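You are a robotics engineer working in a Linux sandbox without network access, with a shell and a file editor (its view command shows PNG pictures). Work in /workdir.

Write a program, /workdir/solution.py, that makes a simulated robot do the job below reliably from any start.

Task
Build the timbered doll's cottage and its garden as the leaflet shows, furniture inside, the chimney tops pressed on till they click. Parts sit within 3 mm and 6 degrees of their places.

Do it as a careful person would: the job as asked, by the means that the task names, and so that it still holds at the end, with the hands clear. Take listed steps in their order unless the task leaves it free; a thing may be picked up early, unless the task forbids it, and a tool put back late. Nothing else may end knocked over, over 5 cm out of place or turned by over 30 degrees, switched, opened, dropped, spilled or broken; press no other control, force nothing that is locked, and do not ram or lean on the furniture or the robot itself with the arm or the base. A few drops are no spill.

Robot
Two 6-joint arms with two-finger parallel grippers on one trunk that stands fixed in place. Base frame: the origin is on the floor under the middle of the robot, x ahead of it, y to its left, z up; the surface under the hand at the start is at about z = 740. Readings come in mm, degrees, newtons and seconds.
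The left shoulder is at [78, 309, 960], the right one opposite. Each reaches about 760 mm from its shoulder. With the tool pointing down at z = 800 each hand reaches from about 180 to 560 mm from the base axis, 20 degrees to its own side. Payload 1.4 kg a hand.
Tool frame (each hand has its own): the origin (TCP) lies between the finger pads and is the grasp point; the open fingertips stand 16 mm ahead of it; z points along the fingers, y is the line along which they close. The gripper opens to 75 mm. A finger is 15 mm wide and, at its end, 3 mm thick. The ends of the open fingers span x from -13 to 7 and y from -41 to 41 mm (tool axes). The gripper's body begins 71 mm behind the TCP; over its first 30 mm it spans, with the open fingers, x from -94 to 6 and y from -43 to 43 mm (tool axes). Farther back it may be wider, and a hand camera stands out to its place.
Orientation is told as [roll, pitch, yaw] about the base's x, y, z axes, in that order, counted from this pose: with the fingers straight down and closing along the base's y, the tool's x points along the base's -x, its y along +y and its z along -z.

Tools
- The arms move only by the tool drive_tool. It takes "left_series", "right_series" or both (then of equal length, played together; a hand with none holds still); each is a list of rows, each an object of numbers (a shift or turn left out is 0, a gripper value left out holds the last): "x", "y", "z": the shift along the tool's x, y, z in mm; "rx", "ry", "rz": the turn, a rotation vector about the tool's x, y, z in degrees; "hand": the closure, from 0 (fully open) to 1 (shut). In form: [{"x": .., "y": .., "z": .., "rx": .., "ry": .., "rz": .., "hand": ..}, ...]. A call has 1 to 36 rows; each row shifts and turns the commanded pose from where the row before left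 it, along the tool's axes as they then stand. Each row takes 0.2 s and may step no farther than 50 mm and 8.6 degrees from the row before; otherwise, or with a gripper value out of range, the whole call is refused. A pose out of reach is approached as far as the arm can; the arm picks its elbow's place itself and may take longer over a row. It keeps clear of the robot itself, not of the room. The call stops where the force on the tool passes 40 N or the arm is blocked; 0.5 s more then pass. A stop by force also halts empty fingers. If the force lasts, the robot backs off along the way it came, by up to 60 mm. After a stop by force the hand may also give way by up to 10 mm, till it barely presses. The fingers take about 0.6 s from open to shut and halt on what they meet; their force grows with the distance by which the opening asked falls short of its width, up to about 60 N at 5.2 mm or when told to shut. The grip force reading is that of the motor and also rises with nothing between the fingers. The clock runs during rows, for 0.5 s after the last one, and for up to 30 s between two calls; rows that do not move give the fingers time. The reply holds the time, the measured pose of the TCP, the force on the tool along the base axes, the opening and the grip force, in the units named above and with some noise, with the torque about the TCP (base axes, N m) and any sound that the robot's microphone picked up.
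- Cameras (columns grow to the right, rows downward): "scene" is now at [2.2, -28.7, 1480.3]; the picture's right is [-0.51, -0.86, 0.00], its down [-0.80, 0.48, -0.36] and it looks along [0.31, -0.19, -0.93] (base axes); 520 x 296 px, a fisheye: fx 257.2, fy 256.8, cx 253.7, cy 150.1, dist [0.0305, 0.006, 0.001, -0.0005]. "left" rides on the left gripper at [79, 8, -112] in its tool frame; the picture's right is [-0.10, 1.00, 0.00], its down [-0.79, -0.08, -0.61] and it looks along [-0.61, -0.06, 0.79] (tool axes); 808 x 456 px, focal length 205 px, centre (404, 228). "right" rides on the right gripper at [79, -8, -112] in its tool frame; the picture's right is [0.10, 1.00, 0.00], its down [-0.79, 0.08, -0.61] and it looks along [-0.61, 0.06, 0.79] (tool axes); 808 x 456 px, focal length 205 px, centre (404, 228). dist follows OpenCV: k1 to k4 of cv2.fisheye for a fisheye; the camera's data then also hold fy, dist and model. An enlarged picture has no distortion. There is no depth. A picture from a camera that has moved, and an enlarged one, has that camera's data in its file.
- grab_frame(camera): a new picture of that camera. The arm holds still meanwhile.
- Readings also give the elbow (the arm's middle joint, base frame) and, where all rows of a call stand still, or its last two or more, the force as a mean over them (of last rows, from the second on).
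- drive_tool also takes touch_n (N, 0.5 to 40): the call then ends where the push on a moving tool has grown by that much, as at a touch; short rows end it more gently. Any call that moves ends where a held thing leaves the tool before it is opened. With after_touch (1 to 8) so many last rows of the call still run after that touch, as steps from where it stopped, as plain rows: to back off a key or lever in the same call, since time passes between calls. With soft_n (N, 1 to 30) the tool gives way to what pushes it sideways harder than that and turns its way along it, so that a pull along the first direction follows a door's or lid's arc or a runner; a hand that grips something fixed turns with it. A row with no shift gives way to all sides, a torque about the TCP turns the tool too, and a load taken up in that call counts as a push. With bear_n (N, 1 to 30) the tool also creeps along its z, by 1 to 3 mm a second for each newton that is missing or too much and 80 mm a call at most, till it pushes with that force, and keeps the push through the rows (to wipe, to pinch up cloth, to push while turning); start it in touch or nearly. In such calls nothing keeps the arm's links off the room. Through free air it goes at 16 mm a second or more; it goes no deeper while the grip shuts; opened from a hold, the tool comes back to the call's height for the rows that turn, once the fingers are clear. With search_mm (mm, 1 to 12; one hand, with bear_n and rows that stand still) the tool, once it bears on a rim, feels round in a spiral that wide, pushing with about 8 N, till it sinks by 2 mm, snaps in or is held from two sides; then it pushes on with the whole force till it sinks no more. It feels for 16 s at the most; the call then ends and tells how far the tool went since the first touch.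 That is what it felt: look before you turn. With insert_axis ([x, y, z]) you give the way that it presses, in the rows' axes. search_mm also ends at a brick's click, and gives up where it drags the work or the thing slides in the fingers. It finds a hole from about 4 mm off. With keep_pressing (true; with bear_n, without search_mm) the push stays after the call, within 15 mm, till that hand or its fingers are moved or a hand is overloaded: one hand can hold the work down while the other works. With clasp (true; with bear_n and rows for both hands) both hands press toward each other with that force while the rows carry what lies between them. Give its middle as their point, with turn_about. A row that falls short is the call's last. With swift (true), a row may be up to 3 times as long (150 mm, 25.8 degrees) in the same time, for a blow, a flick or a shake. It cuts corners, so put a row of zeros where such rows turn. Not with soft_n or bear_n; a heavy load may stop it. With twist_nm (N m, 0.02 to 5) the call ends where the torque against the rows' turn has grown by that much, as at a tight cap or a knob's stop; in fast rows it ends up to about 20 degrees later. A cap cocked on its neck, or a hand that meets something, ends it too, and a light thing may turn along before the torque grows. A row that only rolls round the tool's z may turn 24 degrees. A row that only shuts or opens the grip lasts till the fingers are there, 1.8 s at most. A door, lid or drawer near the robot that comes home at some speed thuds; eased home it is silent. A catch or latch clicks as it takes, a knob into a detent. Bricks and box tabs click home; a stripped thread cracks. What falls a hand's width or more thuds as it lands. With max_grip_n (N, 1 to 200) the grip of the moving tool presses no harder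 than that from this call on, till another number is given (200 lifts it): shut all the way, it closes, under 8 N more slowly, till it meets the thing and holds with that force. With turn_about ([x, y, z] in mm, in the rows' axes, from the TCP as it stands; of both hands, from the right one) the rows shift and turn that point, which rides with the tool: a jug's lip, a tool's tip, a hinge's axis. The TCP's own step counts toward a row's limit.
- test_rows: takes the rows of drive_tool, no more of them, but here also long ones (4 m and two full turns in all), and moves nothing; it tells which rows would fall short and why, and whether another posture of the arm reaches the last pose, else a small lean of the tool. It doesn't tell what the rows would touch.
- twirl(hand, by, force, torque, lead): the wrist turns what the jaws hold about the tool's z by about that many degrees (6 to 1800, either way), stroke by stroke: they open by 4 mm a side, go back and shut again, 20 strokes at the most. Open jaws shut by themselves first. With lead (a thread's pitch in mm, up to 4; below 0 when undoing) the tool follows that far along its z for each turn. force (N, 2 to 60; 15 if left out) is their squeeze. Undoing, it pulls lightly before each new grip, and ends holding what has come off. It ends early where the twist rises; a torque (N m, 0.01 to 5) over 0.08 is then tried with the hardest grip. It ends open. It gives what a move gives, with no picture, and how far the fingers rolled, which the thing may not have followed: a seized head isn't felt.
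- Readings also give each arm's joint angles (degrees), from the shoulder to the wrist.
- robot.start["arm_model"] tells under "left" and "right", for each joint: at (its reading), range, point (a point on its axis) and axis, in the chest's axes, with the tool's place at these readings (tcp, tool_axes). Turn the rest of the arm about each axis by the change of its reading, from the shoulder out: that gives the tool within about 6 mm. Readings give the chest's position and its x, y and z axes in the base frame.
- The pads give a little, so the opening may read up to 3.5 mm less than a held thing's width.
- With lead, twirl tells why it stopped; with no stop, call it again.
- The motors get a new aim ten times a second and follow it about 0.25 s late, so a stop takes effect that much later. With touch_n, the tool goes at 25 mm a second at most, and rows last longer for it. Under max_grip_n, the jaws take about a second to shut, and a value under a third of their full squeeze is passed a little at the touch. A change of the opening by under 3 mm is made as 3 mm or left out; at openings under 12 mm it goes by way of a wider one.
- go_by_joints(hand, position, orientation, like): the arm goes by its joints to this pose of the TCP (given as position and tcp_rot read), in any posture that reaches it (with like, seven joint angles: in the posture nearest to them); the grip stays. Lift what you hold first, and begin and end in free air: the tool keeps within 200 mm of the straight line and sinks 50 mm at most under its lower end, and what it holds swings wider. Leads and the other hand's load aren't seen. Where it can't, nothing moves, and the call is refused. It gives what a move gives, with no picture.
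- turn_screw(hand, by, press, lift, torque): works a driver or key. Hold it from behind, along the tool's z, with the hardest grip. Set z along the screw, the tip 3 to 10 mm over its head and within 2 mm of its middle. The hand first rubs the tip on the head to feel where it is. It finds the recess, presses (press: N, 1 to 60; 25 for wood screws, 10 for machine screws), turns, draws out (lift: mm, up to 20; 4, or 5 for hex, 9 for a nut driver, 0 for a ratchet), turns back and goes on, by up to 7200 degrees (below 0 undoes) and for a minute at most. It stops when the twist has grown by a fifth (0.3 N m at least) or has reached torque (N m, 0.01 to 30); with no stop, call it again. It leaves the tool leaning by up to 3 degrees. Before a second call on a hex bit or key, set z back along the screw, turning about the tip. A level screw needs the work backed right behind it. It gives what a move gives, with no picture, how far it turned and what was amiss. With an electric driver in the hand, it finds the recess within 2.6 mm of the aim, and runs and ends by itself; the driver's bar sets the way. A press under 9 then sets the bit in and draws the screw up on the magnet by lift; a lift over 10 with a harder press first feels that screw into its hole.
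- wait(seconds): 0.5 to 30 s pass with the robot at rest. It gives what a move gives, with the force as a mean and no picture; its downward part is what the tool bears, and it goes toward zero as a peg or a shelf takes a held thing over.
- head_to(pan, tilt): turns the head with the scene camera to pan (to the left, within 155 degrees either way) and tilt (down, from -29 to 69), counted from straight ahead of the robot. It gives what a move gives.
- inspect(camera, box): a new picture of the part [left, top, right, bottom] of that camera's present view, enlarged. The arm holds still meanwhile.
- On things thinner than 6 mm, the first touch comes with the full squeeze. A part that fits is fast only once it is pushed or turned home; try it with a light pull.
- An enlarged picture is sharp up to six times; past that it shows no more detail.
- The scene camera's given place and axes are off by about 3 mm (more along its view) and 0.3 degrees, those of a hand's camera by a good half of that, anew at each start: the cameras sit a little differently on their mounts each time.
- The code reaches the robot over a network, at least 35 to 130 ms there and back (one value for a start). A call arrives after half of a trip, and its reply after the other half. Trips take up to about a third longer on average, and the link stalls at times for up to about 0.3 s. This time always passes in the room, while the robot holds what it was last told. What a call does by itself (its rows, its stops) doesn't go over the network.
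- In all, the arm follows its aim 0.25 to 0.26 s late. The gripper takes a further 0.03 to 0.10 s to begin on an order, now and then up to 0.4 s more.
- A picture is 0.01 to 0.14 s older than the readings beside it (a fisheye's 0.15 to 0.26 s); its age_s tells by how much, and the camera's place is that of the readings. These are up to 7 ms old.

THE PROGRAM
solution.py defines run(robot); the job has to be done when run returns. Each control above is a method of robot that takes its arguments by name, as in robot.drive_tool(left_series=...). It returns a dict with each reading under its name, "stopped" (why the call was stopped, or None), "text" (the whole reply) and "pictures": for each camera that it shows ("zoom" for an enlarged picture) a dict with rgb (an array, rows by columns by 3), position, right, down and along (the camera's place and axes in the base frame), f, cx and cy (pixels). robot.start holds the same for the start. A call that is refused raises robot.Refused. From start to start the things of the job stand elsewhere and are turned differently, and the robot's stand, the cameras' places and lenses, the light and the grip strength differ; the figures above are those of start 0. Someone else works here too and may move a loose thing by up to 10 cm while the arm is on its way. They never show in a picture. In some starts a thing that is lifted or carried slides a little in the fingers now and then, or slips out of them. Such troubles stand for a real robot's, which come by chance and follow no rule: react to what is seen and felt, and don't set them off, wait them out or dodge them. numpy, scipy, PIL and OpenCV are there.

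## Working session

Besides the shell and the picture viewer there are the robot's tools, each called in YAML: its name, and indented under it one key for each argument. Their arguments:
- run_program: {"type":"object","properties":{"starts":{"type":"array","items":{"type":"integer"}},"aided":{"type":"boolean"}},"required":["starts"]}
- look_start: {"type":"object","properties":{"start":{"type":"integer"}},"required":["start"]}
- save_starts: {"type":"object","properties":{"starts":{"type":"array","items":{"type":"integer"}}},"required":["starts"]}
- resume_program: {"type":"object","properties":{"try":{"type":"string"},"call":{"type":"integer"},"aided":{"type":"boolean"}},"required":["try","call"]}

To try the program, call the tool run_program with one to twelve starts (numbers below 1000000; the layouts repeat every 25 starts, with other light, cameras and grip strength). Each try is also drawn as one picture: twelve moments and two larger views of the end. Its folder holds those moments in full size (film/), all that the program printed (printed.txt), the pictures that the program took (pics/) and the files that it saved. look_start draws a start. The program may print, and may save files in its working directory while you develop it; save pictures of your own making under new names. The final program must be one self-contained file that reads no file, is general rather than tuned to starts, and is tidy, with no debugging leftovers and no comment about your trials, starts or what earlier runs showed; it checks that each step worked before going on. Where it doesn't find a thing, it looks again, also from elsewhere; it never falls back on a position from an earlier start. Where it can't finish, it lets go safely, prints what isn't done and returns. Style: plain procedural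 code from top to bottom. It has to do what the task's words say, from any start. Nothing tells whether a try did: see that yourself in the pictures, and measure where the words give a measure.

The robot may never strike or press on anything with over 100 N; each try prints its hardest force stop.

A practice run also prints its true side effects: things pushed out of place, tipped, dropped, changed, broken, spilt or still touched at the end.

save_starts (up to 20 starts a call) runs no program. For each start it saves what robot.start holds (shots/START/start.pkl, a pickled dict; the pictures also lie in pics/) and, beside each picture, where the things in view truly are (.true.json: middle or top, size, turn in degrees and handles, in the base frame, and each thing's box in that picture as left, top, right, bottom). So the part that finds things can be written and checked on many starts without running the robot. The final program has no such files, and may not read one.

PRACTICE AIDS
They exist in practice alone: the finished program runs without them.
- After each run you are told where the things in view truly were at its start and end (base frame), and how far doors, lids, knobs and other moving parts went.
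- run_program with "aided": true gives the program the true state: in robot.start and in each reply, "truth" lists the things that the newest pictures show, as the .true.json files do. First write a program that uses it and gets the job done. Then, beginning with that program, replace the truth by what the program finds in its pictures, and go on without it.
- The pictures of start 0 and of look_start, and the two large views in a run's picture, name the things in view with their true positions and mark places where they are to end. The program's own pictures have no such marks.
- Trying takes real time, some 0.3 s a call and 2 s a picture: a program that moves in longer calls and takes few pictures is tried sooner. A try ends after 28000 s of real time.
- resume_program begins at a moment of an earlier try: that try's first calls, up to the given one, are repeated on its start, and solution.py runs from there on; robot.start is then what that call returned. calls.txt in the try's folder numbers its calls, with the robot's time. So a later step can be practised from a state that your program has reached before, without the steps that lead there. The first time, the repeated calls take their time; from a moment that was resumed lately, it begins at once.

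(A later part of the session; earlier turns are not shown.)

```bash
cd /workdir && cat src/e_route.py
```

```text
# ---------------------------------------------------------------------------
# Grips, and routes from where a part is to where it belongs
# ---------------------------------------------------------------------------

GROUND_CORNER, GROUND_SIZE = np.array([-400, -650]), np.array([600, 1300])  # of the height map, in cells of 1 mm
MARGINS, MARGIN_COSTS = (1, 2, 4, 7), np.array([np.inf, 3.0, 1.2, 0.4, 0.0])
# Where the arm cannot reach otherwise, the pads meet a part at a slant: a lean, a skew about the upright, and their cost.
SQUARE, SLANTS = [(0, 0, 0)], sorted(range(-27, 28, 3), key=abs)[1:]
PUTTING_SLANTS = [(lean, 0, 2 + (lean / 8) ** 2) for lean in SLANTS]
TAKING_SLANTS = SQUARE + [(0, skew, 3 + (skew / 10) ** 2) for skew in SLANTS] + [(lean, 0, 7 + (lean / 6) ** 2) for lean in SLANTS]
BACK_OFF, STAND_OFF = 35.0, 65.0  # how far a hand waits from a part that lies, and from one in the other hand
TABLE_COST, HANDOVER_COST = 6.0, 8.0


def backed(tool, distance):
    return tool @ pose(-distance * Z)


def ground_under(bodies, ground):
    """A height map with bodies added."""
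    ground = ground.copy()
    for form, T in bodies:
        corners = apply(T, form["points"])[:, :2] - GROUND_CORNER
        (x0, y0), (x1, y1) = np.clip([corners.min(0), corners.max(0) + 1], 0, GROUND_SIZE).astype(int)
        spots = np.mgrid[x0:x1, y0:y1, :1].reshape(3, -1).T + np.r_[GROUND_CORNER + 0.5, 0]
        tops = 1e5 * (1 - cast([(form, T)], 1e5 * Z, spots - 1e5 * Z)[0])
        ground[x0:x1, y0:y1] = np.maximum(ground[x0:x1, y0:y1], tops.reshape(x1 - x0, y1 - y0))
    return ground


def ground_of(job, without=()):
    if "ground" not in job:
        job["ground"] = ground_under(FIXED + [(LEAFLET, np.eye(4)), (TRUNK, job["arms"]["left"]["kit"])],
                                     np.full(GROUND_SIZE, TABLE_Z, np.float32))
    return ground_under(part_bodies(job, list(without) + [part for part in job["parts"] if part["hand"]]), job["ground"])


def cells_of(points):
    """Where points lie in a flattened height map."""
    x, y = (np.clip(points[..., k] - GROUND_CORNER[k], 0, GROUND_SIZE[k] - 1).astype(np.int32) for k in (0, 1))
    return x * np.int32(GROUND_SIZE[1]) + y


def widened(ground):
    """The height map grown by each of the margins."""
    return [cv2.dilate(ground, cv2.getStructuringElement(cv2.MORPH_ELLIPSE, (2 * r + 1, 2 * r + 1))).ravel() + 0.7 * r - 0.4
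            for r in MARGINS]


def spread_out(poses, points):
    """Points, alike or each pose's own, as all the poses place them."""
    poses = poses.astype(np.float32)
    return points.astype(np.float32) @ np.swapaxes(poses[..., :3, :3], -1, -2) + poses[..., None, :3, 3]


def hand_distance(points, width, slack):
    """How far points in the tool's frame are from a hand that closes to width from slack a side wider."""
    x, y, z = points[..., 0], np.abs(points[..., 1]) - width / 2, points[..., 2]
    heights, rears, thicks = np.array(FINGER)[::-1].T
    finger = np.maximum.reduce([z - 16, x - FINGER_FRONT, 0.7 * (np.interp(z, heights, rears) - x),
                                y - slack - np.interp(z, heights, thicks), 5 * (0.9 - y)])
    palm = np.maximum.reduce([z + 56, np.abs(points[..., 1]) - 50, -102 - x, x - 108, np.minimum(x - 12, z + 96)])
    return np.minimum(finger, palm)


def grips_of(kind, finely=False):
    """All ways to take a kind of part: the tool's poses in its frame, the widths, the costs and the pads' middles."""
    if finely in kind["grips"]:
        return kind["grips"][finely]
    planes, grips, dice = kind["shape"]["planes"], [], np.random.default_rng(0)
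    heights, rears, _ = np.array(FINGER)[::-1].T
    for rank, (axis, bounds) in enumerate(kind["faces"]):
        normal, extent = np.eye(3)[axis], np.ptp(bounds, axis=1)
        width, narrow = extent[axis], np.delete(extent, axis).min() < 14
        ticks = [[b.mean()] if k == axis else np.arange(b[0] + 0.75, b[1], 1.5) for k, b in enumerate(bounds)]
        face = np.stack(np.meshgrid(*ticks), -1).reshape(-1, 3)
        for side in (1, -1):
            surface = face + side * normal * (width / 2 - 0.2)
            face = face[(surface @ planes[..., :3].transpose(0, 2, 1) + planes[:, None, :, 3]).max(2).min(0) < 0.8]
        pitch = np.clip(extent / 8, 3, 12)
        spots = np.unique(np.round((face - bounds.mean(1)) / pitch), axis=0) * pitch + bounds.mean(1)
        for angle in range(0, 360, 5 if finely else 10) if kind["turns"] or axis < 2 else (0,):
            for side in (1, -1):
                z = turn(normal, angle) @ np.roll(normal, 1)
                R = np.column_stack([np.cross(side * normal, z), side * normal, z])
                tips = np.concatenate([spots - ahead * z for ahead in ((9, 12, 14.5) if narrow else (9,))])
                x, _, depth = np.moveaxis((face - tips[:, None]) @ R, -1, 0)
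                inset = np.minimum.reduce([16 - depth, depth + 17, FINGER_FRONT - x, 0.7 * (x - np.interp(depth, heights, rears))])
                weight = np.clip(inset / 4, 0, 1)
                keep = (weight.sum(1) > 1) & (depth.min(1) > -45)
                weight, tips, swallowed = weight[keep], tips[keep], -depth[keep].min(1)
                area = weight.sum(1)
                pad = weight @ face / area[:, None]
                span = weight @ (face ** 2).sum(1) / area - (pad ** 2).sum(1)
                cost = (12 / (span + 1) + 8 / (area + 1) + np.linalg.norm((pad - kind["middle"])[:, :2], axis=1) / 18
                        + np.maximum(0, swallowed - 5) / 40)
                G = np.tile(pose(R=R), (len(tips), 1, 1))
                G[:, :3, 3] = tips
                room = hand_distance((kind["skin"] - tips[:, None]) @ R, width, 6).min(1, initial=9)
                cost = cost + np.clip((3 - room) / 1.5, 0, None) ** 2
                keep = np.flatnonzero((room > 0.9) & (cost < 14))
                most = 45 if finely else 7 if z[2] > 0.2 else 12 if rank and kind["turns"] else 45
                keep = keep[np.argsort(cost[keep] + dice.random(len(keep)))[:most]]
                grips.append((G[keep], np.full(len(keep), width), cost[keep], pad[keep]))
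    kind["grips"][finely] = dict(zip(("G", "width", "cost", "pad"), (np.concatenate(column) for column in zip(*grips))))
    return kind["grips"][finely]


def variants(kind, T):
    """The poses that put a part where T does."""
    return np.array([T @ flat_pose(0, 0, 0, angle) for angle in kind["turns"] or range(0, 360, 15)])


def slanted(tools, pads, lean, skew):
    """Tool poses turned about the pads, so that the line they close along is out of level, or swung round."""
    R = Rotation.from_rotvec(np.radians(lean * unit(np.cross(tools[:, :3, 1], Z)) + skew * Z)).as_matrix()
    tools = tools.copy()
    tools[:, :3, :3], tools[:, :3, 3] = R @ tools[:, :3, :3], pads + np.einsum("ijk,ik->ij", R, tools[:, :3, 3] - pads)
    return tools


def reach_costs(arm, tools, rise):
    """What speaks against tool poses for the arm itself, which also has to rise and back off from them."""
    cost = np.full(len(tools), np.inf)
    k = np.flatnonzero((tools[:, 2, 2] < 0.2) & (np.abs(tools[:, 2, 1]) < 0.55) & ((tools[:, 2] @ HAND_CORNERS.T).min(1) > TABLE_Z))
    cost[k] = (np.arccos(np.clip(-tools[k, 2, 2], -1, 1)) / 0.9) ** 2 + 4 * tools[k, 2, 1] ** 2
    for before, after in ((0, 0), (rise, 0), (0, -BACK_OFF)):
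        cost[k] += rough_joints(arm, pose(before * Z) @ tools[k] @ pose(after * Z))[1] / 3
        k = k[np.isfinite(cost[k])]
    return cost


def trunk_room(aims, widths):
    """How far hands at reckoned poses are from the robot's platform and the feet of its arms, up to 50."""
    room, near = np.full(len(aims), 50.0), np.flatnonzero((aims[:, 0, 3] < 400) & (aims[:, 2, 3] < 1150))
    for some in np.array_split(near, len(near) // 300 + 1):
        x, y, z = np.moveaxis(spread_out(aims[some], HAND_HULL + HULL_OPENS * widths[some, None, None]), -1, 0)
        for beside, above in ((x - 160, np.maximum(z - 842, 785 - z)), (np.hypot(x - 60, np.abs(y) - 300) - 48, z - 985)):
            apart = np.where((beside > 0) & (above > 0), np.hypot(beside, above), np.maximum(beside, above))
            room[some] = np.minimum(room[some], apart.min(1))
    return room


def trunk_costs(arm, tools, widths):
    """What speaks against tool poses that the robot will hardly let its hand take, or come to."""
    rooms = [trunk_room(reckoned(arm, rough_joints(arm, backed(tools, back))[0] + SHOULDER_FRICTION), widths + 12) + back / 8
             for back in (0, BACK_OFF)]
    return np.where(np.minimum(*rooms) > 2, np.clip((15 - np.minimum(*rooms)) / 3.5, 0, None) ** 2, np.inf)


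def room_costs(tools, widths, grounds):
    """What speaks against tool poses in a height map's surroundings. The palm has to keep the widest margin."""
    def margins_kept(tools, points, grounds):
        placed = spread_out(tools, points)
        cells = cells_of(placed)
        return sum((placed[..., 2] > ground[cells]).all(1) for ground in grounds)

    cost, k = np.full(len(tools), np.inf), np.flatnonzero(margins_kept(tools, PALM_SWEEP, grounds[-1:]))
    fingers = FINGER_SWEEP + np.sign(FINGER_SWEEP[:, 1:2]) * widths[k, None, None] / 2 * Y
    cost[k] = MARGIN_COSTS[margins_kept(tools[k], fingers, grounds)]
    return cost


def stances(arm, grips, poses, rise, grounds=None, slants=SQUARE):
    """For each grip the least cost of holding a part at one of the poses, which pose that is, and the pads' slant."""
    square = (poses[None] @ grips["G"][:, None]).reshape(-1, 4, 4)
    pads, widths = spread_out(poses, grips["pad"]).transpose(1, 0, 2).reshape(-1, 3), np.repeat(grips["width"], len(poses))
    tools, cost, slant = square.copy(), np.full(len(square), np.inf), np.zeros((len(square), 2))
    k = np.flatnonzero(square[:, 2, 2] < 0.2)
    for lean, skew, extra in slants:
        k = k[(cost[k] > extra + 4) & (np.abs(square[k, 2, 1]) < (0.1 if extra else 0.55))]
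        if len(k):
            tried = slanted(square[k], pads[k], lean, skew)
            # Skewed fingers that lie flat would squeeze a part out over their edges.
            costs = reach_costs(arm, tried, rise) + extra + (skew / 6) ** 2 * (1 / (tried[:, 2, 2] ** 2 + 0.01) - 0.99)
            if grounds is not None:
                hopeful = np.flatnonzero(costs < cost[k])
                for some in np.array_split(hopeful, len(hopeful) // 500 + 1):
                    costs[some] += room_costs(tried[some], widths[k[some]], grounds)
                hopeful = np.flatnonzero(costs < cost[k])
                if len(hopeful):
                    costs[hopeful] += trunk_costs(arm, tried[hopeful], widths[k[hopeful]])
            better = costs < cost[k]
            cost[k[better]], tools[k[better]], slant[k[better]] = costs[better], tried[better], (lean, skew)
    which = cost.reshape(-1, len(poses)).argmin(1)
    best = np.arange(len(which)) * len(poses) + which
    return {"cost": cost[best], "T": poses[which], "lean": slant[best, 0], "skew": slant[best, 1], "tool": tools[best]}


def goal_stances(job, part, arm, grips, grounds):
    """Stances at a part's goal. A panel may be let go part way down its grooves, or leaning in their mouths."""
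    kind, depth, best = KINDS[part["kind"]], part["depth"], None
    ways = [(depth, SQUARE, 0), (25, SQUARE, 1.5), (8, PUTTING_SLANTS, 1.5)][:3 if depth > 25 else 1]
    headroom = 9 if arm["held"] is part else 16
    for sunk, slants, extra in ways:
        if best is None or (best["cost"] + grips["cost"]).min() > extra + 2:
            way = stances(arm, grips, variants(kind, shifted(goal_of(job, part), (depth - sunk) * Z)), sunk + headroom, grounds, slants)
            blind = 4 * np.clip(way["tool"][:, 2, :3] @ arm["mount"][:3, 2] + 0.35, 0, None)
            way.update(cost=way["cost"] + extra + blind + bad_luck(part, arm["hand"], way["tool"]), sunk=np.full(len(blind), sunk))
            if best is not None:
                kept = best["cost"] <= way["cost"]
                for name in way:
                    way[name][kept] = best[name][kept]
            best = way
    return best


def resting_places(job, kind, ground, rests):
    """Free places on the mat or beside it where a part can be put down in one of the rests."""
    dice, count = job["dice"], 2500
    middle = (job["arms"]["left"]["kit"] @ [380, 0, 0, 1])[:2]
    spots = dice.uniform((TABLE_FRONT + 30 + kind["size"] / 3, -520), (MAT_BOX[1], 520), (count, 2))
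    on_mat = ground.ravel()[cells_of(spots)] > TABLE_Z / 2
    poses = np.array([flat_pose(*spot, TABLE_Z * (not high), dice.uniform(0, 360)) @ rests[dice.integers(len(rests))]
                      for spot, high in zip(spots, on_mat)])
    cells = cells_of(spread_out(poses, kind["skin"][::1 + len(kind["skin"]) // 300]))
    room = np.where(on_mat, *(cv2.distanceTransform(np.uint8(np.abs(ground - level) < 0.5), cv2.DIST_L2, 3).ravel()[cells].min(1)
                              for level in (0, TABLE_Z)))
    order = np.argsort(np.linalg.norm(spots - middle, axis=1) / 12 - np.minimum(room, 30) + dice.uniform(0, 12, count))
    return poses[order[room[order] > 6][:70]]


def handover_costs(kind, grips):
    """For each pair of grips, what speaks against two hands having them at once, and the part's turn between them."""
    turns = np.array([flat_pose(0, 0, 0, angle) for angle in kind["turns"] or (0, 90, 180, 270)])
    between = np.linalg.inv(grips["G"])[:, None, None] @ turns[None, None] @ grips["G"][None, :, None]
    room = np.full(between.shape[:3], -1.0)
    a, b, c = np.nonzero(between[..., 2, 2] < 0.5)
    for some in np.array_split(np.arange(len(a)), len(a) // 2000 + 1):
        points = HAND_OUTLINE + np.sign(HAND_OUTLINE[:, 1:2]) * (grips["width"][b[some], None, None] / 2) * Y
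        room[a[some], b[some], c[some]] = hand_distance(spread_out(between[a[some], b[some], c[some]], points),
                                                        grips["width"][a[some], None], 6).min(1)
    room = np.minimum(room, room.transpose(1, 0, 2)[..., -np.arange(len(turns))])
    cost = np.where(room > 3, np.clip((9 - room) / 4, 0, None) ** 2, np.inf)
    return cost.min(2), turns[cost.argmin(2)]


def meeting_pose(job, giver, given, taken, width):
    """A pose in the air at which a part can pass from one grip to another that is so wide, or None."""
    arms = job["arms"][giver], job["arms"][other_hand(giver)]
    poses = np.tile(np.eye(4), (4000, 1, 1))
    poses[:, :3, :3] = Rotation.from_quat(job["dice"].normal(size=(len(poses), 4))).as_matrix()
    poses[:, :3, 3] = apply(arms[0]["kit"], job["dice"].uniform((330, -120, 930), (480, 120, 1050), (len(poses), 3)))
    cost = sum(rough_joints(arm, poses @ backed(G, back))[1] / 2 + (poses @ G)[:, 2, 2] / 2
               for arm, G in zip(arms, (given, taken)) for back in (0, STAND_OFF))
    arounds = [surroundings(job, arm["hand"], other_arm=False) for arm in arms]
    for k in np.argsort(cost)[:25]:
        if np.isfinite(cost[k]):
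            q = [joints_for(arm, poses[k] @ G) for arm, G in zip(arms, (given, taken))]
            giving, waiting = arm_bodies(arms[0], q[0]), joints_for(arms[1], poses[k] @ backed(taken, STAND_OFF))
            if (all(arm_clearance(arm, around, angles, 30, 30) >= 25 for arm, around, angles in zip(arms, arounds, q))
                    and arm_clearance(arms[1], obstacles(giving[3:]), q[1], 30, 20) >= 15
                    and arm_clearance(arms[1], arounds[1], waiting, width + 12, 20) >= 15
                    and arm_clearance(arms[1], obstacles(giving), waiting, width + 12, 20) >= 8):
                return poses[k]
    return None


def some_of(grips, k):
    return {name: column[k] for name, column in grips.items()}


def held_grip(part):
    return {"G": inverse(part["in hand"])[None], "width": np.array([part["width"]]), "cost": np.zeros(1), "pad": part["pad"][None]}


def rise_at(part, T):
    """How far a part at T has to be lifted to be well free."""
    return 12 + (part["depth"] if gap(T, part["goal"])[0] < part["depth"] + 5 else 13)


def arm_fits(job, part, hand, tool):
    """Whether the arm's links are clear with its tool there. A plan leaves some room for how the part comes to be held."""
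    arm = job["arms"][hand]
    T, P, A, _ = true_chain(arm, joints_for(arm, tool), np.zeros(6))
    around = surroundings(job, hand, [part], other_arm=False)
    return all(clearance(around, apply(L, link), 15) > (8 if arm["held"] is part else 12) for L, link in zip(link_poses(T, P, A), LINK_SKINS))


def bad_luck(part, hand, tools):
    """What speaks against tool poses that are like those which have been tried before."""
    cost = np.zeros(len(tools))
    for tried_hand, tried in part["tried"]:
        unlike = np.linalg.norm(tools[:, :3, 3] - tried[:3, 3], axis=1) / 15 + np.linalg.norm(tools[:, :3, :3] - tried[:3, :3], axis=(1, 2))
        cost += 1.5 * np.clip(1 - unlike, 0, 1) * (tried_hand == hand)
    return cost


def joined(some, others):
    return {name: np.concatenate([some[name], others[name]]) for name in some}


def next_leg(job, part):
    """The best next thing to do with a part: to "take" it, or else to bring it to the "goal", "table" or other "hand"."""
    for thorough, finely in ((False, False), (True, False), (True, False), (True, True)):
        leg = plan_route(job, part, grips_of(KINDS[part["kind"]], finely), thorough)
        if leg:
            return leg
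        if thorough and not part["hand"] and not KINDS[part["kind"]]["turns"]:
            part["T"] = part["T"] @ flat_pose(0, 0, 0, 5)
    return None


def pick_costs(job, part, grips, grounds):
    """Each arm's stances for taking a loose part with the grips, and all that speaks against them."""
    kind = KINDS[part["kind"]]
    picks = [stances(job["arms"][hand], grips, variants(kind, part["T"]), rise_at(part, part["T"]), grounds, TAKING_SLANTS) for hand in HANDS]
    # A light grip with slanted pads lifts a part straight only from over its middle.
    aside = np.linalg.norm((grips["pad"] - kind["middle"]) @ part["T"][:2, :3].T, axis=1)
    return picks, grips["cost"] + [pick["cost"] + aside * (pick["lean"] != 0) / 4 + bad_luck(part, hand, pick["tool"])
                                   + (aside + 15 * (grips["width"] < 6)) * (pick["skew"] / 28) ** 2 for hand, pick in zip(HANDS, picks)]


def plan_route(job, part, grips, thorough):
    """The first leg of the cheapest route. Changes of grip are weighed if they promise much, or if asked to be thorough."""
    kind, arms = KINDS[part["kind"]], [job["arms"][hand] for hand in HANDS]
    ground = ground_of(job, [part])
    grounds = widened(ground)
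    if part["hand"]:
        h, held = HANDS.index(part["hand"]), held_grip(part)
        ends = [goal_stances(job, part, arm, held, grounds) for arm in arms]
        if ends[h]["cost"][0] < part["expected"] + 2 and arm_fits(job, part, HANDS[h], ends[h]["tool"][0]):
            return dict(some_of(ends[h], 0), to="goal")
        ends = [joined(end, goal_stances(job, part, arm, grips, grounds)) for arm, end in zip(arms, ends)]
        grips = joined(held, grips)
        start = np.full((2, len(grips["G"])), np.inf)
        start[h, 0] = 0
    else:
        picks, start = pick_costs(job, part, grips, grounds)
        ends = [goal_stances(job, part, arm, grips, grounds) for arm in arms]
    end = np.array([stance["cost"] for stance in ends])
    places, table, pair, few = [], np.zeros((0,) + end.shape), np.zeros((0, 0)), np.zeros(0, int)
    if np.isinf(start).all():
        return None
    if thorough or not (start + end).min() < start.min() + (end + grips["cost"]).min() + TABLE_COST:
        noise = job["dice"].exponential(1.5, end.shape[1])
        ranked = [np.argsort(cost + noise)[:np.isfinite(cost).sum()] for cost in [*start, *(end + grips["cost"])]]
        many, few = (np.unique(np.concatenate([order[:count] for order in ranked])) for count in (200, 45))
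        rests = [rest for rest in rests_of(kind, 0.25) if rest[2, 3] + kind["middle"] @ rest[2, :3] > 4]
        places = resting_places(job, kind, ground, rests) if rests else []
        table = np.full((len(places),) + end.shape, np.inf)
        for m, place in enumerate(places):
            for h, arm in enumerate(arms):
                table[m, h, many] = stances(arm, some_of(grips, many), variants(kind, place)[::1 + 2 * (not kind["turns"])], 40)["cost"]
        pair, pair_turns = handover_costs(kind, some_of(grips, few))
    checked = {}
    for _ in range(400):
        to_go = end
        for _ in range(2):
            onward = to_go + grips["cost"]
            by_table = table + (table + onward).min((1, 2), keepdims=True) + TABLE_COST
            by_hand = np.full(end.shape + (len(few),), np.inf)
            by_hand[:, few] = pair + onward[::-1, None, few] + HANDOVER_COST
            options = np.array([end, by_table.min(0, initial=np.inf), by_hand.min(2, initial=np.inf)])
            to_go = options.min(0)
        h, g = np.unravel_index((start + to_go).argmin(), end.shape)
        if np.isinf(start[h, g] + to_go[h, g]):
            break
        way = options[:, h, g].argmin()
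        if way == 0:
            leg = dict(some_of(ends[h], g), to="goal")
            if not arm_fits(job, part, HANDS[h], leg["tool"]):
                end[h, g] = np.inf
                continue
        elif way == 1:
            m = by_table[:, h, g].argmin()
            if m not in checked:
                checked[m] = [stances(arm, some_of(grips, many), variants(kind, places[m]), 40, grounds) for arm in arms]
                table[m][:, many] = [stance["cost"] for stance in checked[m]]
                continue
            leg = dict(some_of(checked[m][h], np.searchsorted(many, g)), to="table")
            if not arm_fits(job, part, HANDS[h], leg["tool"]):
                table[m, h, g] = np.inf
                continue
        else:
            a, b = np.searchsorted(few, g), by_hand[h, g].argmin()
            leg = dict(some_of(grips, few[b]), to="hand", turn=pair_turns[a, b], expected=end[1 - h, few[b]])
            leg["T"] = meeting_pose(job, HANDS[h], grips["G"][g], leg["turn"] @ leg["G"], leg["width"])
            if leg["T"] is None:
                pair[a, b] = np.inf
                continue
        if part["hand"]:
            return leg
        if arm_fits(job, part, HANDS[h], picks[h]["tool"][g]):
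            return {**some_of(picks[h], g), **some_of(grips, g), "to": "take", "hand": HANDS[h], "then": leg,
                    "total": start[h, g] + to_go[h, g], "expected": end[h, g] if way == 0 else -np.inf}
        start[h, g] = np.inf
    return None


def ways_out(job, part):
    """The free ways along which a part could slide a little; first those after which it can best be taken, however it turns."""
    kind, ground = KINDS[part["kind"]], ground_of(job, [part])
    grounds, points, middle = widened(ground), apply(part["T"], kind["skin"]), apply(part["T"], kind["middle"])
    options = []
    for angle in np.arange(0, 360, 10) + job["dice"].uniform(0, 10):
        way = 45 * turn(Z, angle) @ X
        below = ground.ravel()[cells_of(points + np.linspace(0.2, 1.1, 10)[:, None, None] * way)]
        if below.max() < points[:, 2].min() + 2.5 and middle[0] + way[0] > TABLE_FRONT + 40:
            ends = [dict(part, T=shifted(turned(part["T"], turn(Z, yaw), middle), way)) for yaw in (-25, 0, 25)]
            costs = [min(pick_costs(job, end, grips_of(kind, True), grounds)[1].min(), 40) for end in ends]
            options.append((np.mean(costs) + np.linalg.norm(middle + way - [-150, 0, 0]) / 10, way))
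    return [way for _, way in sorted(options, key=lambda option: option[0])]


def plan_nudge(job, part, hand):
    """The pose from which shut fingertips can push a part out of a place where no grip fits, and the shift; or None."""
    kind, arm, dice = KINDS[part["kind"]], job["arms"][hand], job["dice"]
    points, middle = apply(part["T"], kind["skin"]), apply(part["T"], kind["middle"])
    before, after = widened(ground_of(job)), widened(ground_of(job, [part]))
    frames = np.tile(pose(middle), (200000, 1, 1))
    frames[:, :3, :3] = Rotation.from_quat(dice.normal(size=(len(frames), 4))).as_matrix()
    frames = backed(frames[frames[:, 2, 2] < -0.55], 16)
    frames = frames[np.isfinite(rough_joints(arm, frames)[1])]
    for way in ways_out(job, part)[:4] if len(frames) else ():
        axes = np.array([unit(way), np.cross(Z, unit(way)), Z])
        local = (points - middle) @ axes.T
        rear, floor, height = local[np.abs(local[:, 1]) < 10, 0].min(), local[:, 2].min(), np.ptp(local[:, 2])
        shifts = np.linspace(0, 1.25, 7)[:, None] * way
        options = []
        for _ in range(80):
            tools, offsets = dice.choice(frames, 3000), dice.uniform((-22, -10, 0.45 * height), (-5, 10, 0.8 * height), (3000, 3))
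            tools[:, :3, 3] += (offsets + [rear, 0, floor]) @ axes
            cost = 6 * (1 + tools[:, 2, 2]) + np.abs(offsets) @ [0.1, 0.3, 0.2]
            for shift in shifts:
                tools, cost = tools[np.isfinite(cost)], cost[np.isfinite(cost)]
                cost += room_costs(pose(shift) @ tools, np.zeros(len(tools)), after if shift.any() else before)
                cost += sum(rough_joints(arm, pose(shift + rise * Z) @ tools)[1] for rise in (0, 40)) / len(shifts)
            options += [(cost[k], tools[k]) for k in np.argsort(cost)[:1] if np.isfinite(cost[k])]
        for _, tool in sorted(options, key=lambda option: option[0]):
            if all(arm_fits(job, part, hand, shifted(tool, shift)) for shift in shifts[::3]):
                return tool, shifts[-1]
    return None
```

```bash
cd /workdir && cat src/e_plan.py src/f_move.py
```

```text
# ---------------------------------------------------------------------------
# Planning: clearances, paths and grips
# ---------------------------------------------------------------------------

TRAVEL_ROOM = 14.0  # what a travelling arm keeps clear, as it trails its command
LEVERS = np.radians([700, 700, 480, 300, 230, 170.0])  # millimetres per degree of each joint, at the most


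def other_hand(hand):
    return HANDS[1 - HANDS.index(hand)]


def link_poses(T, points, axes):
    ends = [points[1], points[2], points[3], apply(T, WRIST)]
    along = [unit(b - a) for a, b in zip(ends, ends[1:])]
    return [pose(a, np.column_stack([np.cross(axes[2], z), axes[2], z])) for a, z in zip(ends, along)]


def finger_poses(T, width):
    return [T @ pose((0, side * max(width, 0) / 2, 0)) for side in (-1, 1)]


def arm_bodies(arm, q=None):
    T, P, A, _ = true_chain(arm, arm["q"] if q is None else q, arm["lean"])
    return ([(PALM_MASK, T)] + list(zip(FINGER_MASKS, finger_poses(T, arm["width"])))
            + list(zip(LINK_MASKS, link_poses(T, P, A))))


def part_pose(job, part):
    return tool_of(job["arms"][part["hand"]]) @ part["in hand"] if part["hand"] else part["T"]


def goal_of(job, part):
    """Where a part belongs, given how the part that takes it has come to sit."""
    if part["kind"] not in BEARERS:
        return part["goal"]
    bearer = bearer_of(job, part)
    nominal = min(variants(KINDS[bearer["kind"]], bearer["goal"]), key=lambda T: gap(T, bearer["T"])[1])
    return bearer["T"] @ inverse(nominal) @ part["goal"]


def bearer_of(job, part):
    return next((other for other in job["parts"] if other["kind"] == BEARERS.get(part["kind"])), None)


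def part_bodies(job, without=()):
    """The parts that are known to be somewhere; those that are built in come first."""
    return [(KINDS[part["kind"]]["shape"], part_pose(job, part)) for part in sorted(job["parts"], key=lambda part: not part["done"])
            if (part["hand"] or part["T"] is not None) and not any(part is other for other in without)]


def obstacles(bodies):
    """The planes and bounding boxes of all solids of bodies, in the kit's frame."""
    planes, low, high = [], [], []
    for form, T in bodies:
        planes.append(form["planes"] @ inverse(T))
        middle, half = apply(T, (form["low"] + form["high"]) / 2), (form["high"] - form["low"]) / 2 @ np.abs(T[:3, :3].T)
        low.append(middle - half)
        high.append(middle + half)
    return np.concatenate(planes), np.concatenate(low), np.concatenate(high)


def surroundings(job, hand, without=(), other_arm=True):
    """What an arm and its load have to keep clear of."""
    arm = job["arms"][hand]
    return obstacles(FIXED + [(ROOM, np.eye(4)), (TRUNK, arm["kit"])] + part_bodies(job, [arm["held"], *without])
                     + arm_bodies(job["arms"][other_hand(hand)]) * other_arm)


def clearance(around, points, limit):
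    """The least distance from points to the obstacles, up to limit; negative inside of them."""
    planes, low, high = around
    near = np.flatnonzero((low < points.max(0) + limit).all(1) & (high > points.min(0) - limit).all(1))
    apart = 0.0
    for k in range(3):
        apart = apart + np.maximum(np.maximum(low[near, k] - points[:, k, None], points[:, k, None] - high[near, k]), 0) ** 2
    i, j = np.nonzero(apart < limit ** 2)
    if not len(i):
        return limit
    distance = (np.einsum("ijk,ik->ij", planes[near[j], :, :3], points[i]) + planes[near[j], :, 3]).max(1)
    return min(limit, np.where(apart[i, j] > 0, np.maximum(distance, np.sqrt(apart[i, j])), distance).min())


def finger_points(T, width, finger=FINGER_SKIN):
    points = finger + [0, width / 2, 0]
    return apply(T, np.r_[points, points * [1, -1, 1]])


def arm_clearance(arm, around, q, width, limit, load=None):
    """How clear the arm is at the angles q; its palm and links are given some room of their own."""
    T, P, A, _ = true_chain(arm, q, np.zeros(6))
    least = clearance(around, finger_points(T, width), limit)
    if load is not None:
        least = clearance(around, apply(T, load), max(least, 0.1)) if least > 0 else least
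    for points in [apply(T, PALM_SKIN)] + [apply(L, link) for L, link in zip(link_poses(T, P, A), LINK_SKINS)]:
        if least > 0:
            least = min(least, clearance(around, points, least + 5) - 5)
    return least


def load_of(arm):
    part = arm["held"]
    return apply(part["in hand"], KINDS[part["kind"]]["skin"]) if part else None


def way_is_clear(room_at, a, b):
    """Walks from the angles a to b in steps that the clearance found allows."""
    length, done = np.linalg.norm((b - a) * LEVERS) + 1e-6, 0.0
    while done < 1:
        room = room_at(a + (b - a) * done)
        if room < 0:
            return False
        done += (room + 7) / length
    return True


def plan_path(job, hand, goal):
    """Joint angles to pass on the way to goal, or None."""
    arm, around = job["arms"][hand], surroundings(job, hand)
    start, load = arm["q"], load_of(arm)
    ends = [min(TRAVEL_ROOM, arm_clearance(arm, around, q, arm["width"], TRAVEL_ROOM, load) - 1) for q in (start, goal)]

    def room_at(q):
        needed = min(end + 0.25 * np.linalg.norm((q - at) * LEVERS) for end, at in zip(ends, (start, goal)))
        return arm_clearance(arm, around, q, arm["width"], 36, load) - min(needed, TRAVEL_ROOM)

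    if ends[1] < 0:
        return None
    if way_is_clear(room_at, start, goal):
        return [goal]
    low, high = arm["range"][:, 0] + 8, arm["range"][:, 1] - 8
    low[2], low[4], high[4] = STRAIGHT_ELBOW + 8, 20, 160
    trees = [[(start, [])], [(goal, [])]]
    for attempt in range(400):
        mine, theirs = trees[attempt % 2], trees[1 - attempt % 2]
        q, trail = mine[job["dice"].integers(len(mine))]
        lift = np.array([0, -1.0, 0.3, 0.7, 0, 0]) * job["dice"].uniform(4, 30)
        new = np.clip(q + lift + job["dice"].normal(0, min(2 + attempt / 4, 22), 6), low, high)
        if room_at(new) < 0 or not way_is_clear(room_at, q, new):
            continue
        mine.append((new, trail + [q]))
        for there, rest in sorted(theirs, key=lambda node: np.linalg.norm((node[0] - new) * LEVERS))[:2]:
            if way_is_clear(room_at, new, there):
                path = trail + [q, new, there] + rest[::-1]
                return (path[::-1] if attempt % 2 else path)[1:]
    return None


# ---------------------------------------------------------------------------
# Moving
# ---------------------------------------------------------------------------

STIFFNESS = np.array([80, 80, 80, 20, 10, 10.0])  # of the joints, in newton metres per radian
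SHOULDER_FRICTION = np.array([0, 0.7, 0, 0, 0, 0])  # degrees by which that joint trails its command
FULL_OPENING = 75.0
RUN_UP = 18.0  # the way that the joints need to settle into a steady descent


class Mishap(Exception):
    """A step did not go as planned and has to be thought over."""


def note_reply(job, reply):
    for hand, arm in job["arms"].items():
        note_joints(arm, read_joints(arm, reply))
        arm["width"], arm["force"] = reply[hand + "_gripper_width"], np.array(reply[hand + "_force"])
    job["reply"] = reply
    job["clicks"] += any(sound in reply["text"].lower() for sound in ("click", "snap"))


def is_astray(arm, mm, degrees):
    distance, angle = gap(arm["aim"], chain(arm, arm["q"])[0])
    return distance > mm or angle > degrees


def off_trunk(aim, width):
    """An aim, moved as little as need be to where the robot will let its hand go."""
    if trunk_room(aim[None], np.array([width]))[0] >= 3:
        return aim
    moved = np.array([shifted(aim, distance * way) for distance in range(1, 26) for way in (X, Z)])
    return next(iter(moved[trunk_room(moved, np.full(len(moved), width)) >= 3]), aim)


def drive(job, hand, aims, still=1, opening=None, **options):
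    """Takes the commanded pose through the aims, which are poses as the robot reckons them."""
    arm = job["arms"][hand]
    aims = [off_trunk(aim, arm["width"]) for aim in aims]
    rows = rows_through(arm["aim"], aims) + [{"x": 0.0} for _ in range(still)]
    if opening is not None:
        rows[0]["hand"] = float(np.clip(1 - opening / FULL_OPENING, 0, 1))
    arm["aim"] = aims[-1] if aims else arm["aim"]
    for first in range(0, len(rows), 36):
        note_reply(job, job["robot"].drive_tool(**{hand + "_series": rows[first:first + 36]}, **options))
        DEBUG_call(job, hand, len(rows))
        if job["reply"]["stopped"]:
            arm["aim"], arm["bias"] = chain(arm, arm["q"])[0], np.zeros(6)
            raise Mishap(f"the {hand} arm was stopped: {job['reply']['stopped']}")
        if "out of reach" in job["reply"]["text"] and (first + 36 < len(rows) or is_astray(arm, 9, 3)):
            arm["aim"], arm["bias"] = chain(arm, arm["q"])[0], np.zeros(6)
            raise Mishap(f"the {hand} arm fell short of its aim")


def set_opening(job, hand, opening, **options):
    drive(job, hand, [], opening=opening, **options)


def eased(arm, a, b, pace):
    """Aims from the angles a to b that start and end gently, at most pace millimetres apart."""
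    count = int(1.5 * max(np.linalg.norm((b - a) * LEVERS) / pace, np.abs(b - a).max() / 8)) + 1
    return [chain(arm, a + (b - a) * (3 - 2 * s) * s * s)[0] for s in np.arange(1, count + 1) / count]


def room_around(job, hand):
    arm = job["arms"][hand]
    return arm_clearance(arm, surroundings(job, hand), arm["q"], arm["width"], TRAVEL_ROOM, load_of(arm))


def get_clear(job, hand):
    """Draws a hand that is close among things back or up, whichever way gives it the most room."""
    arm, around, tool = job["arms"][hand], surroundings(job, hand), tool_of(job["arms"][hand])
    ways = [Z, -tool[:3, 2], unit(1.01 * Z - tool[:3, 2]), *unit(job["dice"].normal(0, 1, (12, 3)) + Z - tool[:3, 2])]
    steps = [joints_for(arm, shifted(tool, 35 * way)) - joints_for(arm, tool) for way in ways]
    steps += [np.array([0, -4.0, 0, 0, 0, 0]), 45 * unit((arm["park"] - arm["q"]) * LEVERS) / LEVERS]

    def room_along(step):
        rooms = np.array([arm_clearance(arm, around, arm["q"] + share * step, arm["width"], 20, load_of(arm))
                          for share in (0.1, 0.25, 0.5, 0.75, 1)])
        beyond = np.maximum(arm["range"][:, 0] + 2 - arm["q"] - step, arm["q"] + step + 2 - arm["range"][:, 1]).max() > 0
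        return rooms.sum() + 8 * np.minimum(rooms - 1, 0).sum() - 1000 * beyond

    drive(job, hand, eased(arm, arm["q"], arm["q"] + max(steps, key=room_along) - SHOULDER_FRICTION, 14))


def travel(job, hand, goal, opening=None):
    """Takes the arm to the angles goal through free air."""
    arm = job["arms"][hand]
    if np.abs(goal - arm["q"]).max() < 2 and opening is None:
        return
    path = plan_path(job, hand, goal)
    if path is None and room_around(job, hand) < TRAVEL_ROOM:
        get_clear(job, hand)
        path = plan_path(job, hand, goal)
    if path is None:
        raise Mishap(f"no clear way for the {hand} arm")
    path = [solve_joints(arm, arm["aim"])[0]] + path
    drive(job, hand, [T for a, b in zip(path, path[1:]) for T in eased(arm, a, b, 45 if arm["held"] else 70)], opening=opening)
    # The commanded pose is never told, and drifts from what the rows add up to: the readings draw it back.
    arm["aim"] = nudged(arm["aim"], 0.25 * twist_between(arm["aim"], chain(arm, arm["q"])[0]))
    arm["bias"] = np.zeros(6)


def park(job, hand):
    travel(job, hand, job["arms"][hand]["park"])


def make_room(job, hand, tool):
    """Parks the other arm, unless it is well out of the way of a hand that goes to tool."""
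    arm, around = job["arms"][hand], obstacles(arm_bodies(job["arms"][other_hand(hand)]))
    goal = joints_for(arm, tool)
    passed = [goal - [0, 12, 0, 0, 0, 0]] + [goal + share * (arm["q"] - goal) for share in (0, 0.2, 0.4, 0.6)]
    if any(arm_clearance(arm, around, q, FULL_OPENING, 50, load_of(arm)) < 40 for q in passed):
        park(job, other_hand(hand))


def aim_for(arm, tool, force=(0, 0, 0), heading=1):
    """The aim that holds the tool at a true pose and pushes with force, given how the arm has lately trailed.

    The heading is 1 if the shoulder sinks on the way there and -1 if it rises.
    """
    aim = nudged(chain(arm, joints_for(arm, tool) + heading * SHOULDER_FRICTION)[0], arm["bias"])
    if not np.any(force):
        return aim
    q = solve_joints(arm, aim)[0]
    return chain(arm, q + torques(arm, q, force) * (np.degrees(1 / STIFFNESS) + arm["errors"][SAG]))[0]


def aims_through(arm, tools):
    shoulder = np.r_[arm["q"][1], [joints_for(arm, T)[1] for T in tools]]
    headings = np.clip(np.diff(shoulder) / 0.15, -1, 1)
    return [aim_for(arm, T, heading=heading) for T, heading in zip(tools, headings)]


def glide(job, hand, tools, **options):
    """Moves the tool through true poses."""
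    drive(job, hand, aims_through(job["arms"][hand], tools), **options)


def line(a, b, step):
    """Poses from a to b, about step millimetres apart."""
    twist = twist_between(a, b)
    count = int(np.linalg.norm(twist[:3]) / step + np.degrees(np.linalg.norm(twist[3:])) / 6) + 1
    return [nudged(a, twist * (k + 1) / count) for k in range(count)]


def approach(job, hand, start, tool, gain=0.6):
    """Goes to start and on to tool at an even pace; learns from how far it ends from there, and returns that twist."""
    arm = job["arms"][hand]
    glide(job, hand, line(tool_of(arm), start, 10) + line(start, tool, 4.6))
    error = twist_between(tool_of(arm), tool)
    arm["bias"] = np.clip(arm["bias"] + gain * np.clip(error, -6, 6), *np.outer((-1, 1), [20] * 3 + [0.1] * 3))
    return error


def arrive(job, hand, tool, opening=None):
    """Takes the hand through free air to a true pose, coming down on it from above."""
    make_room(job, hand, tool)
    travel(job, hand, joints_for(job["arms"][hand], tool) - [0, 3, 0, 0, 0, 0], opening)
    approach(job, hand, shifted(tool, RUN_UP * Z), tool, 0.9)


def relax(job, hand):
    """Takes the strain off an arm by commanding the pose that it is in."""
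    arm = job["arms"][hand]
    drive(job, hand, [chain(arm, arm["q"])[0]], still=0)
```

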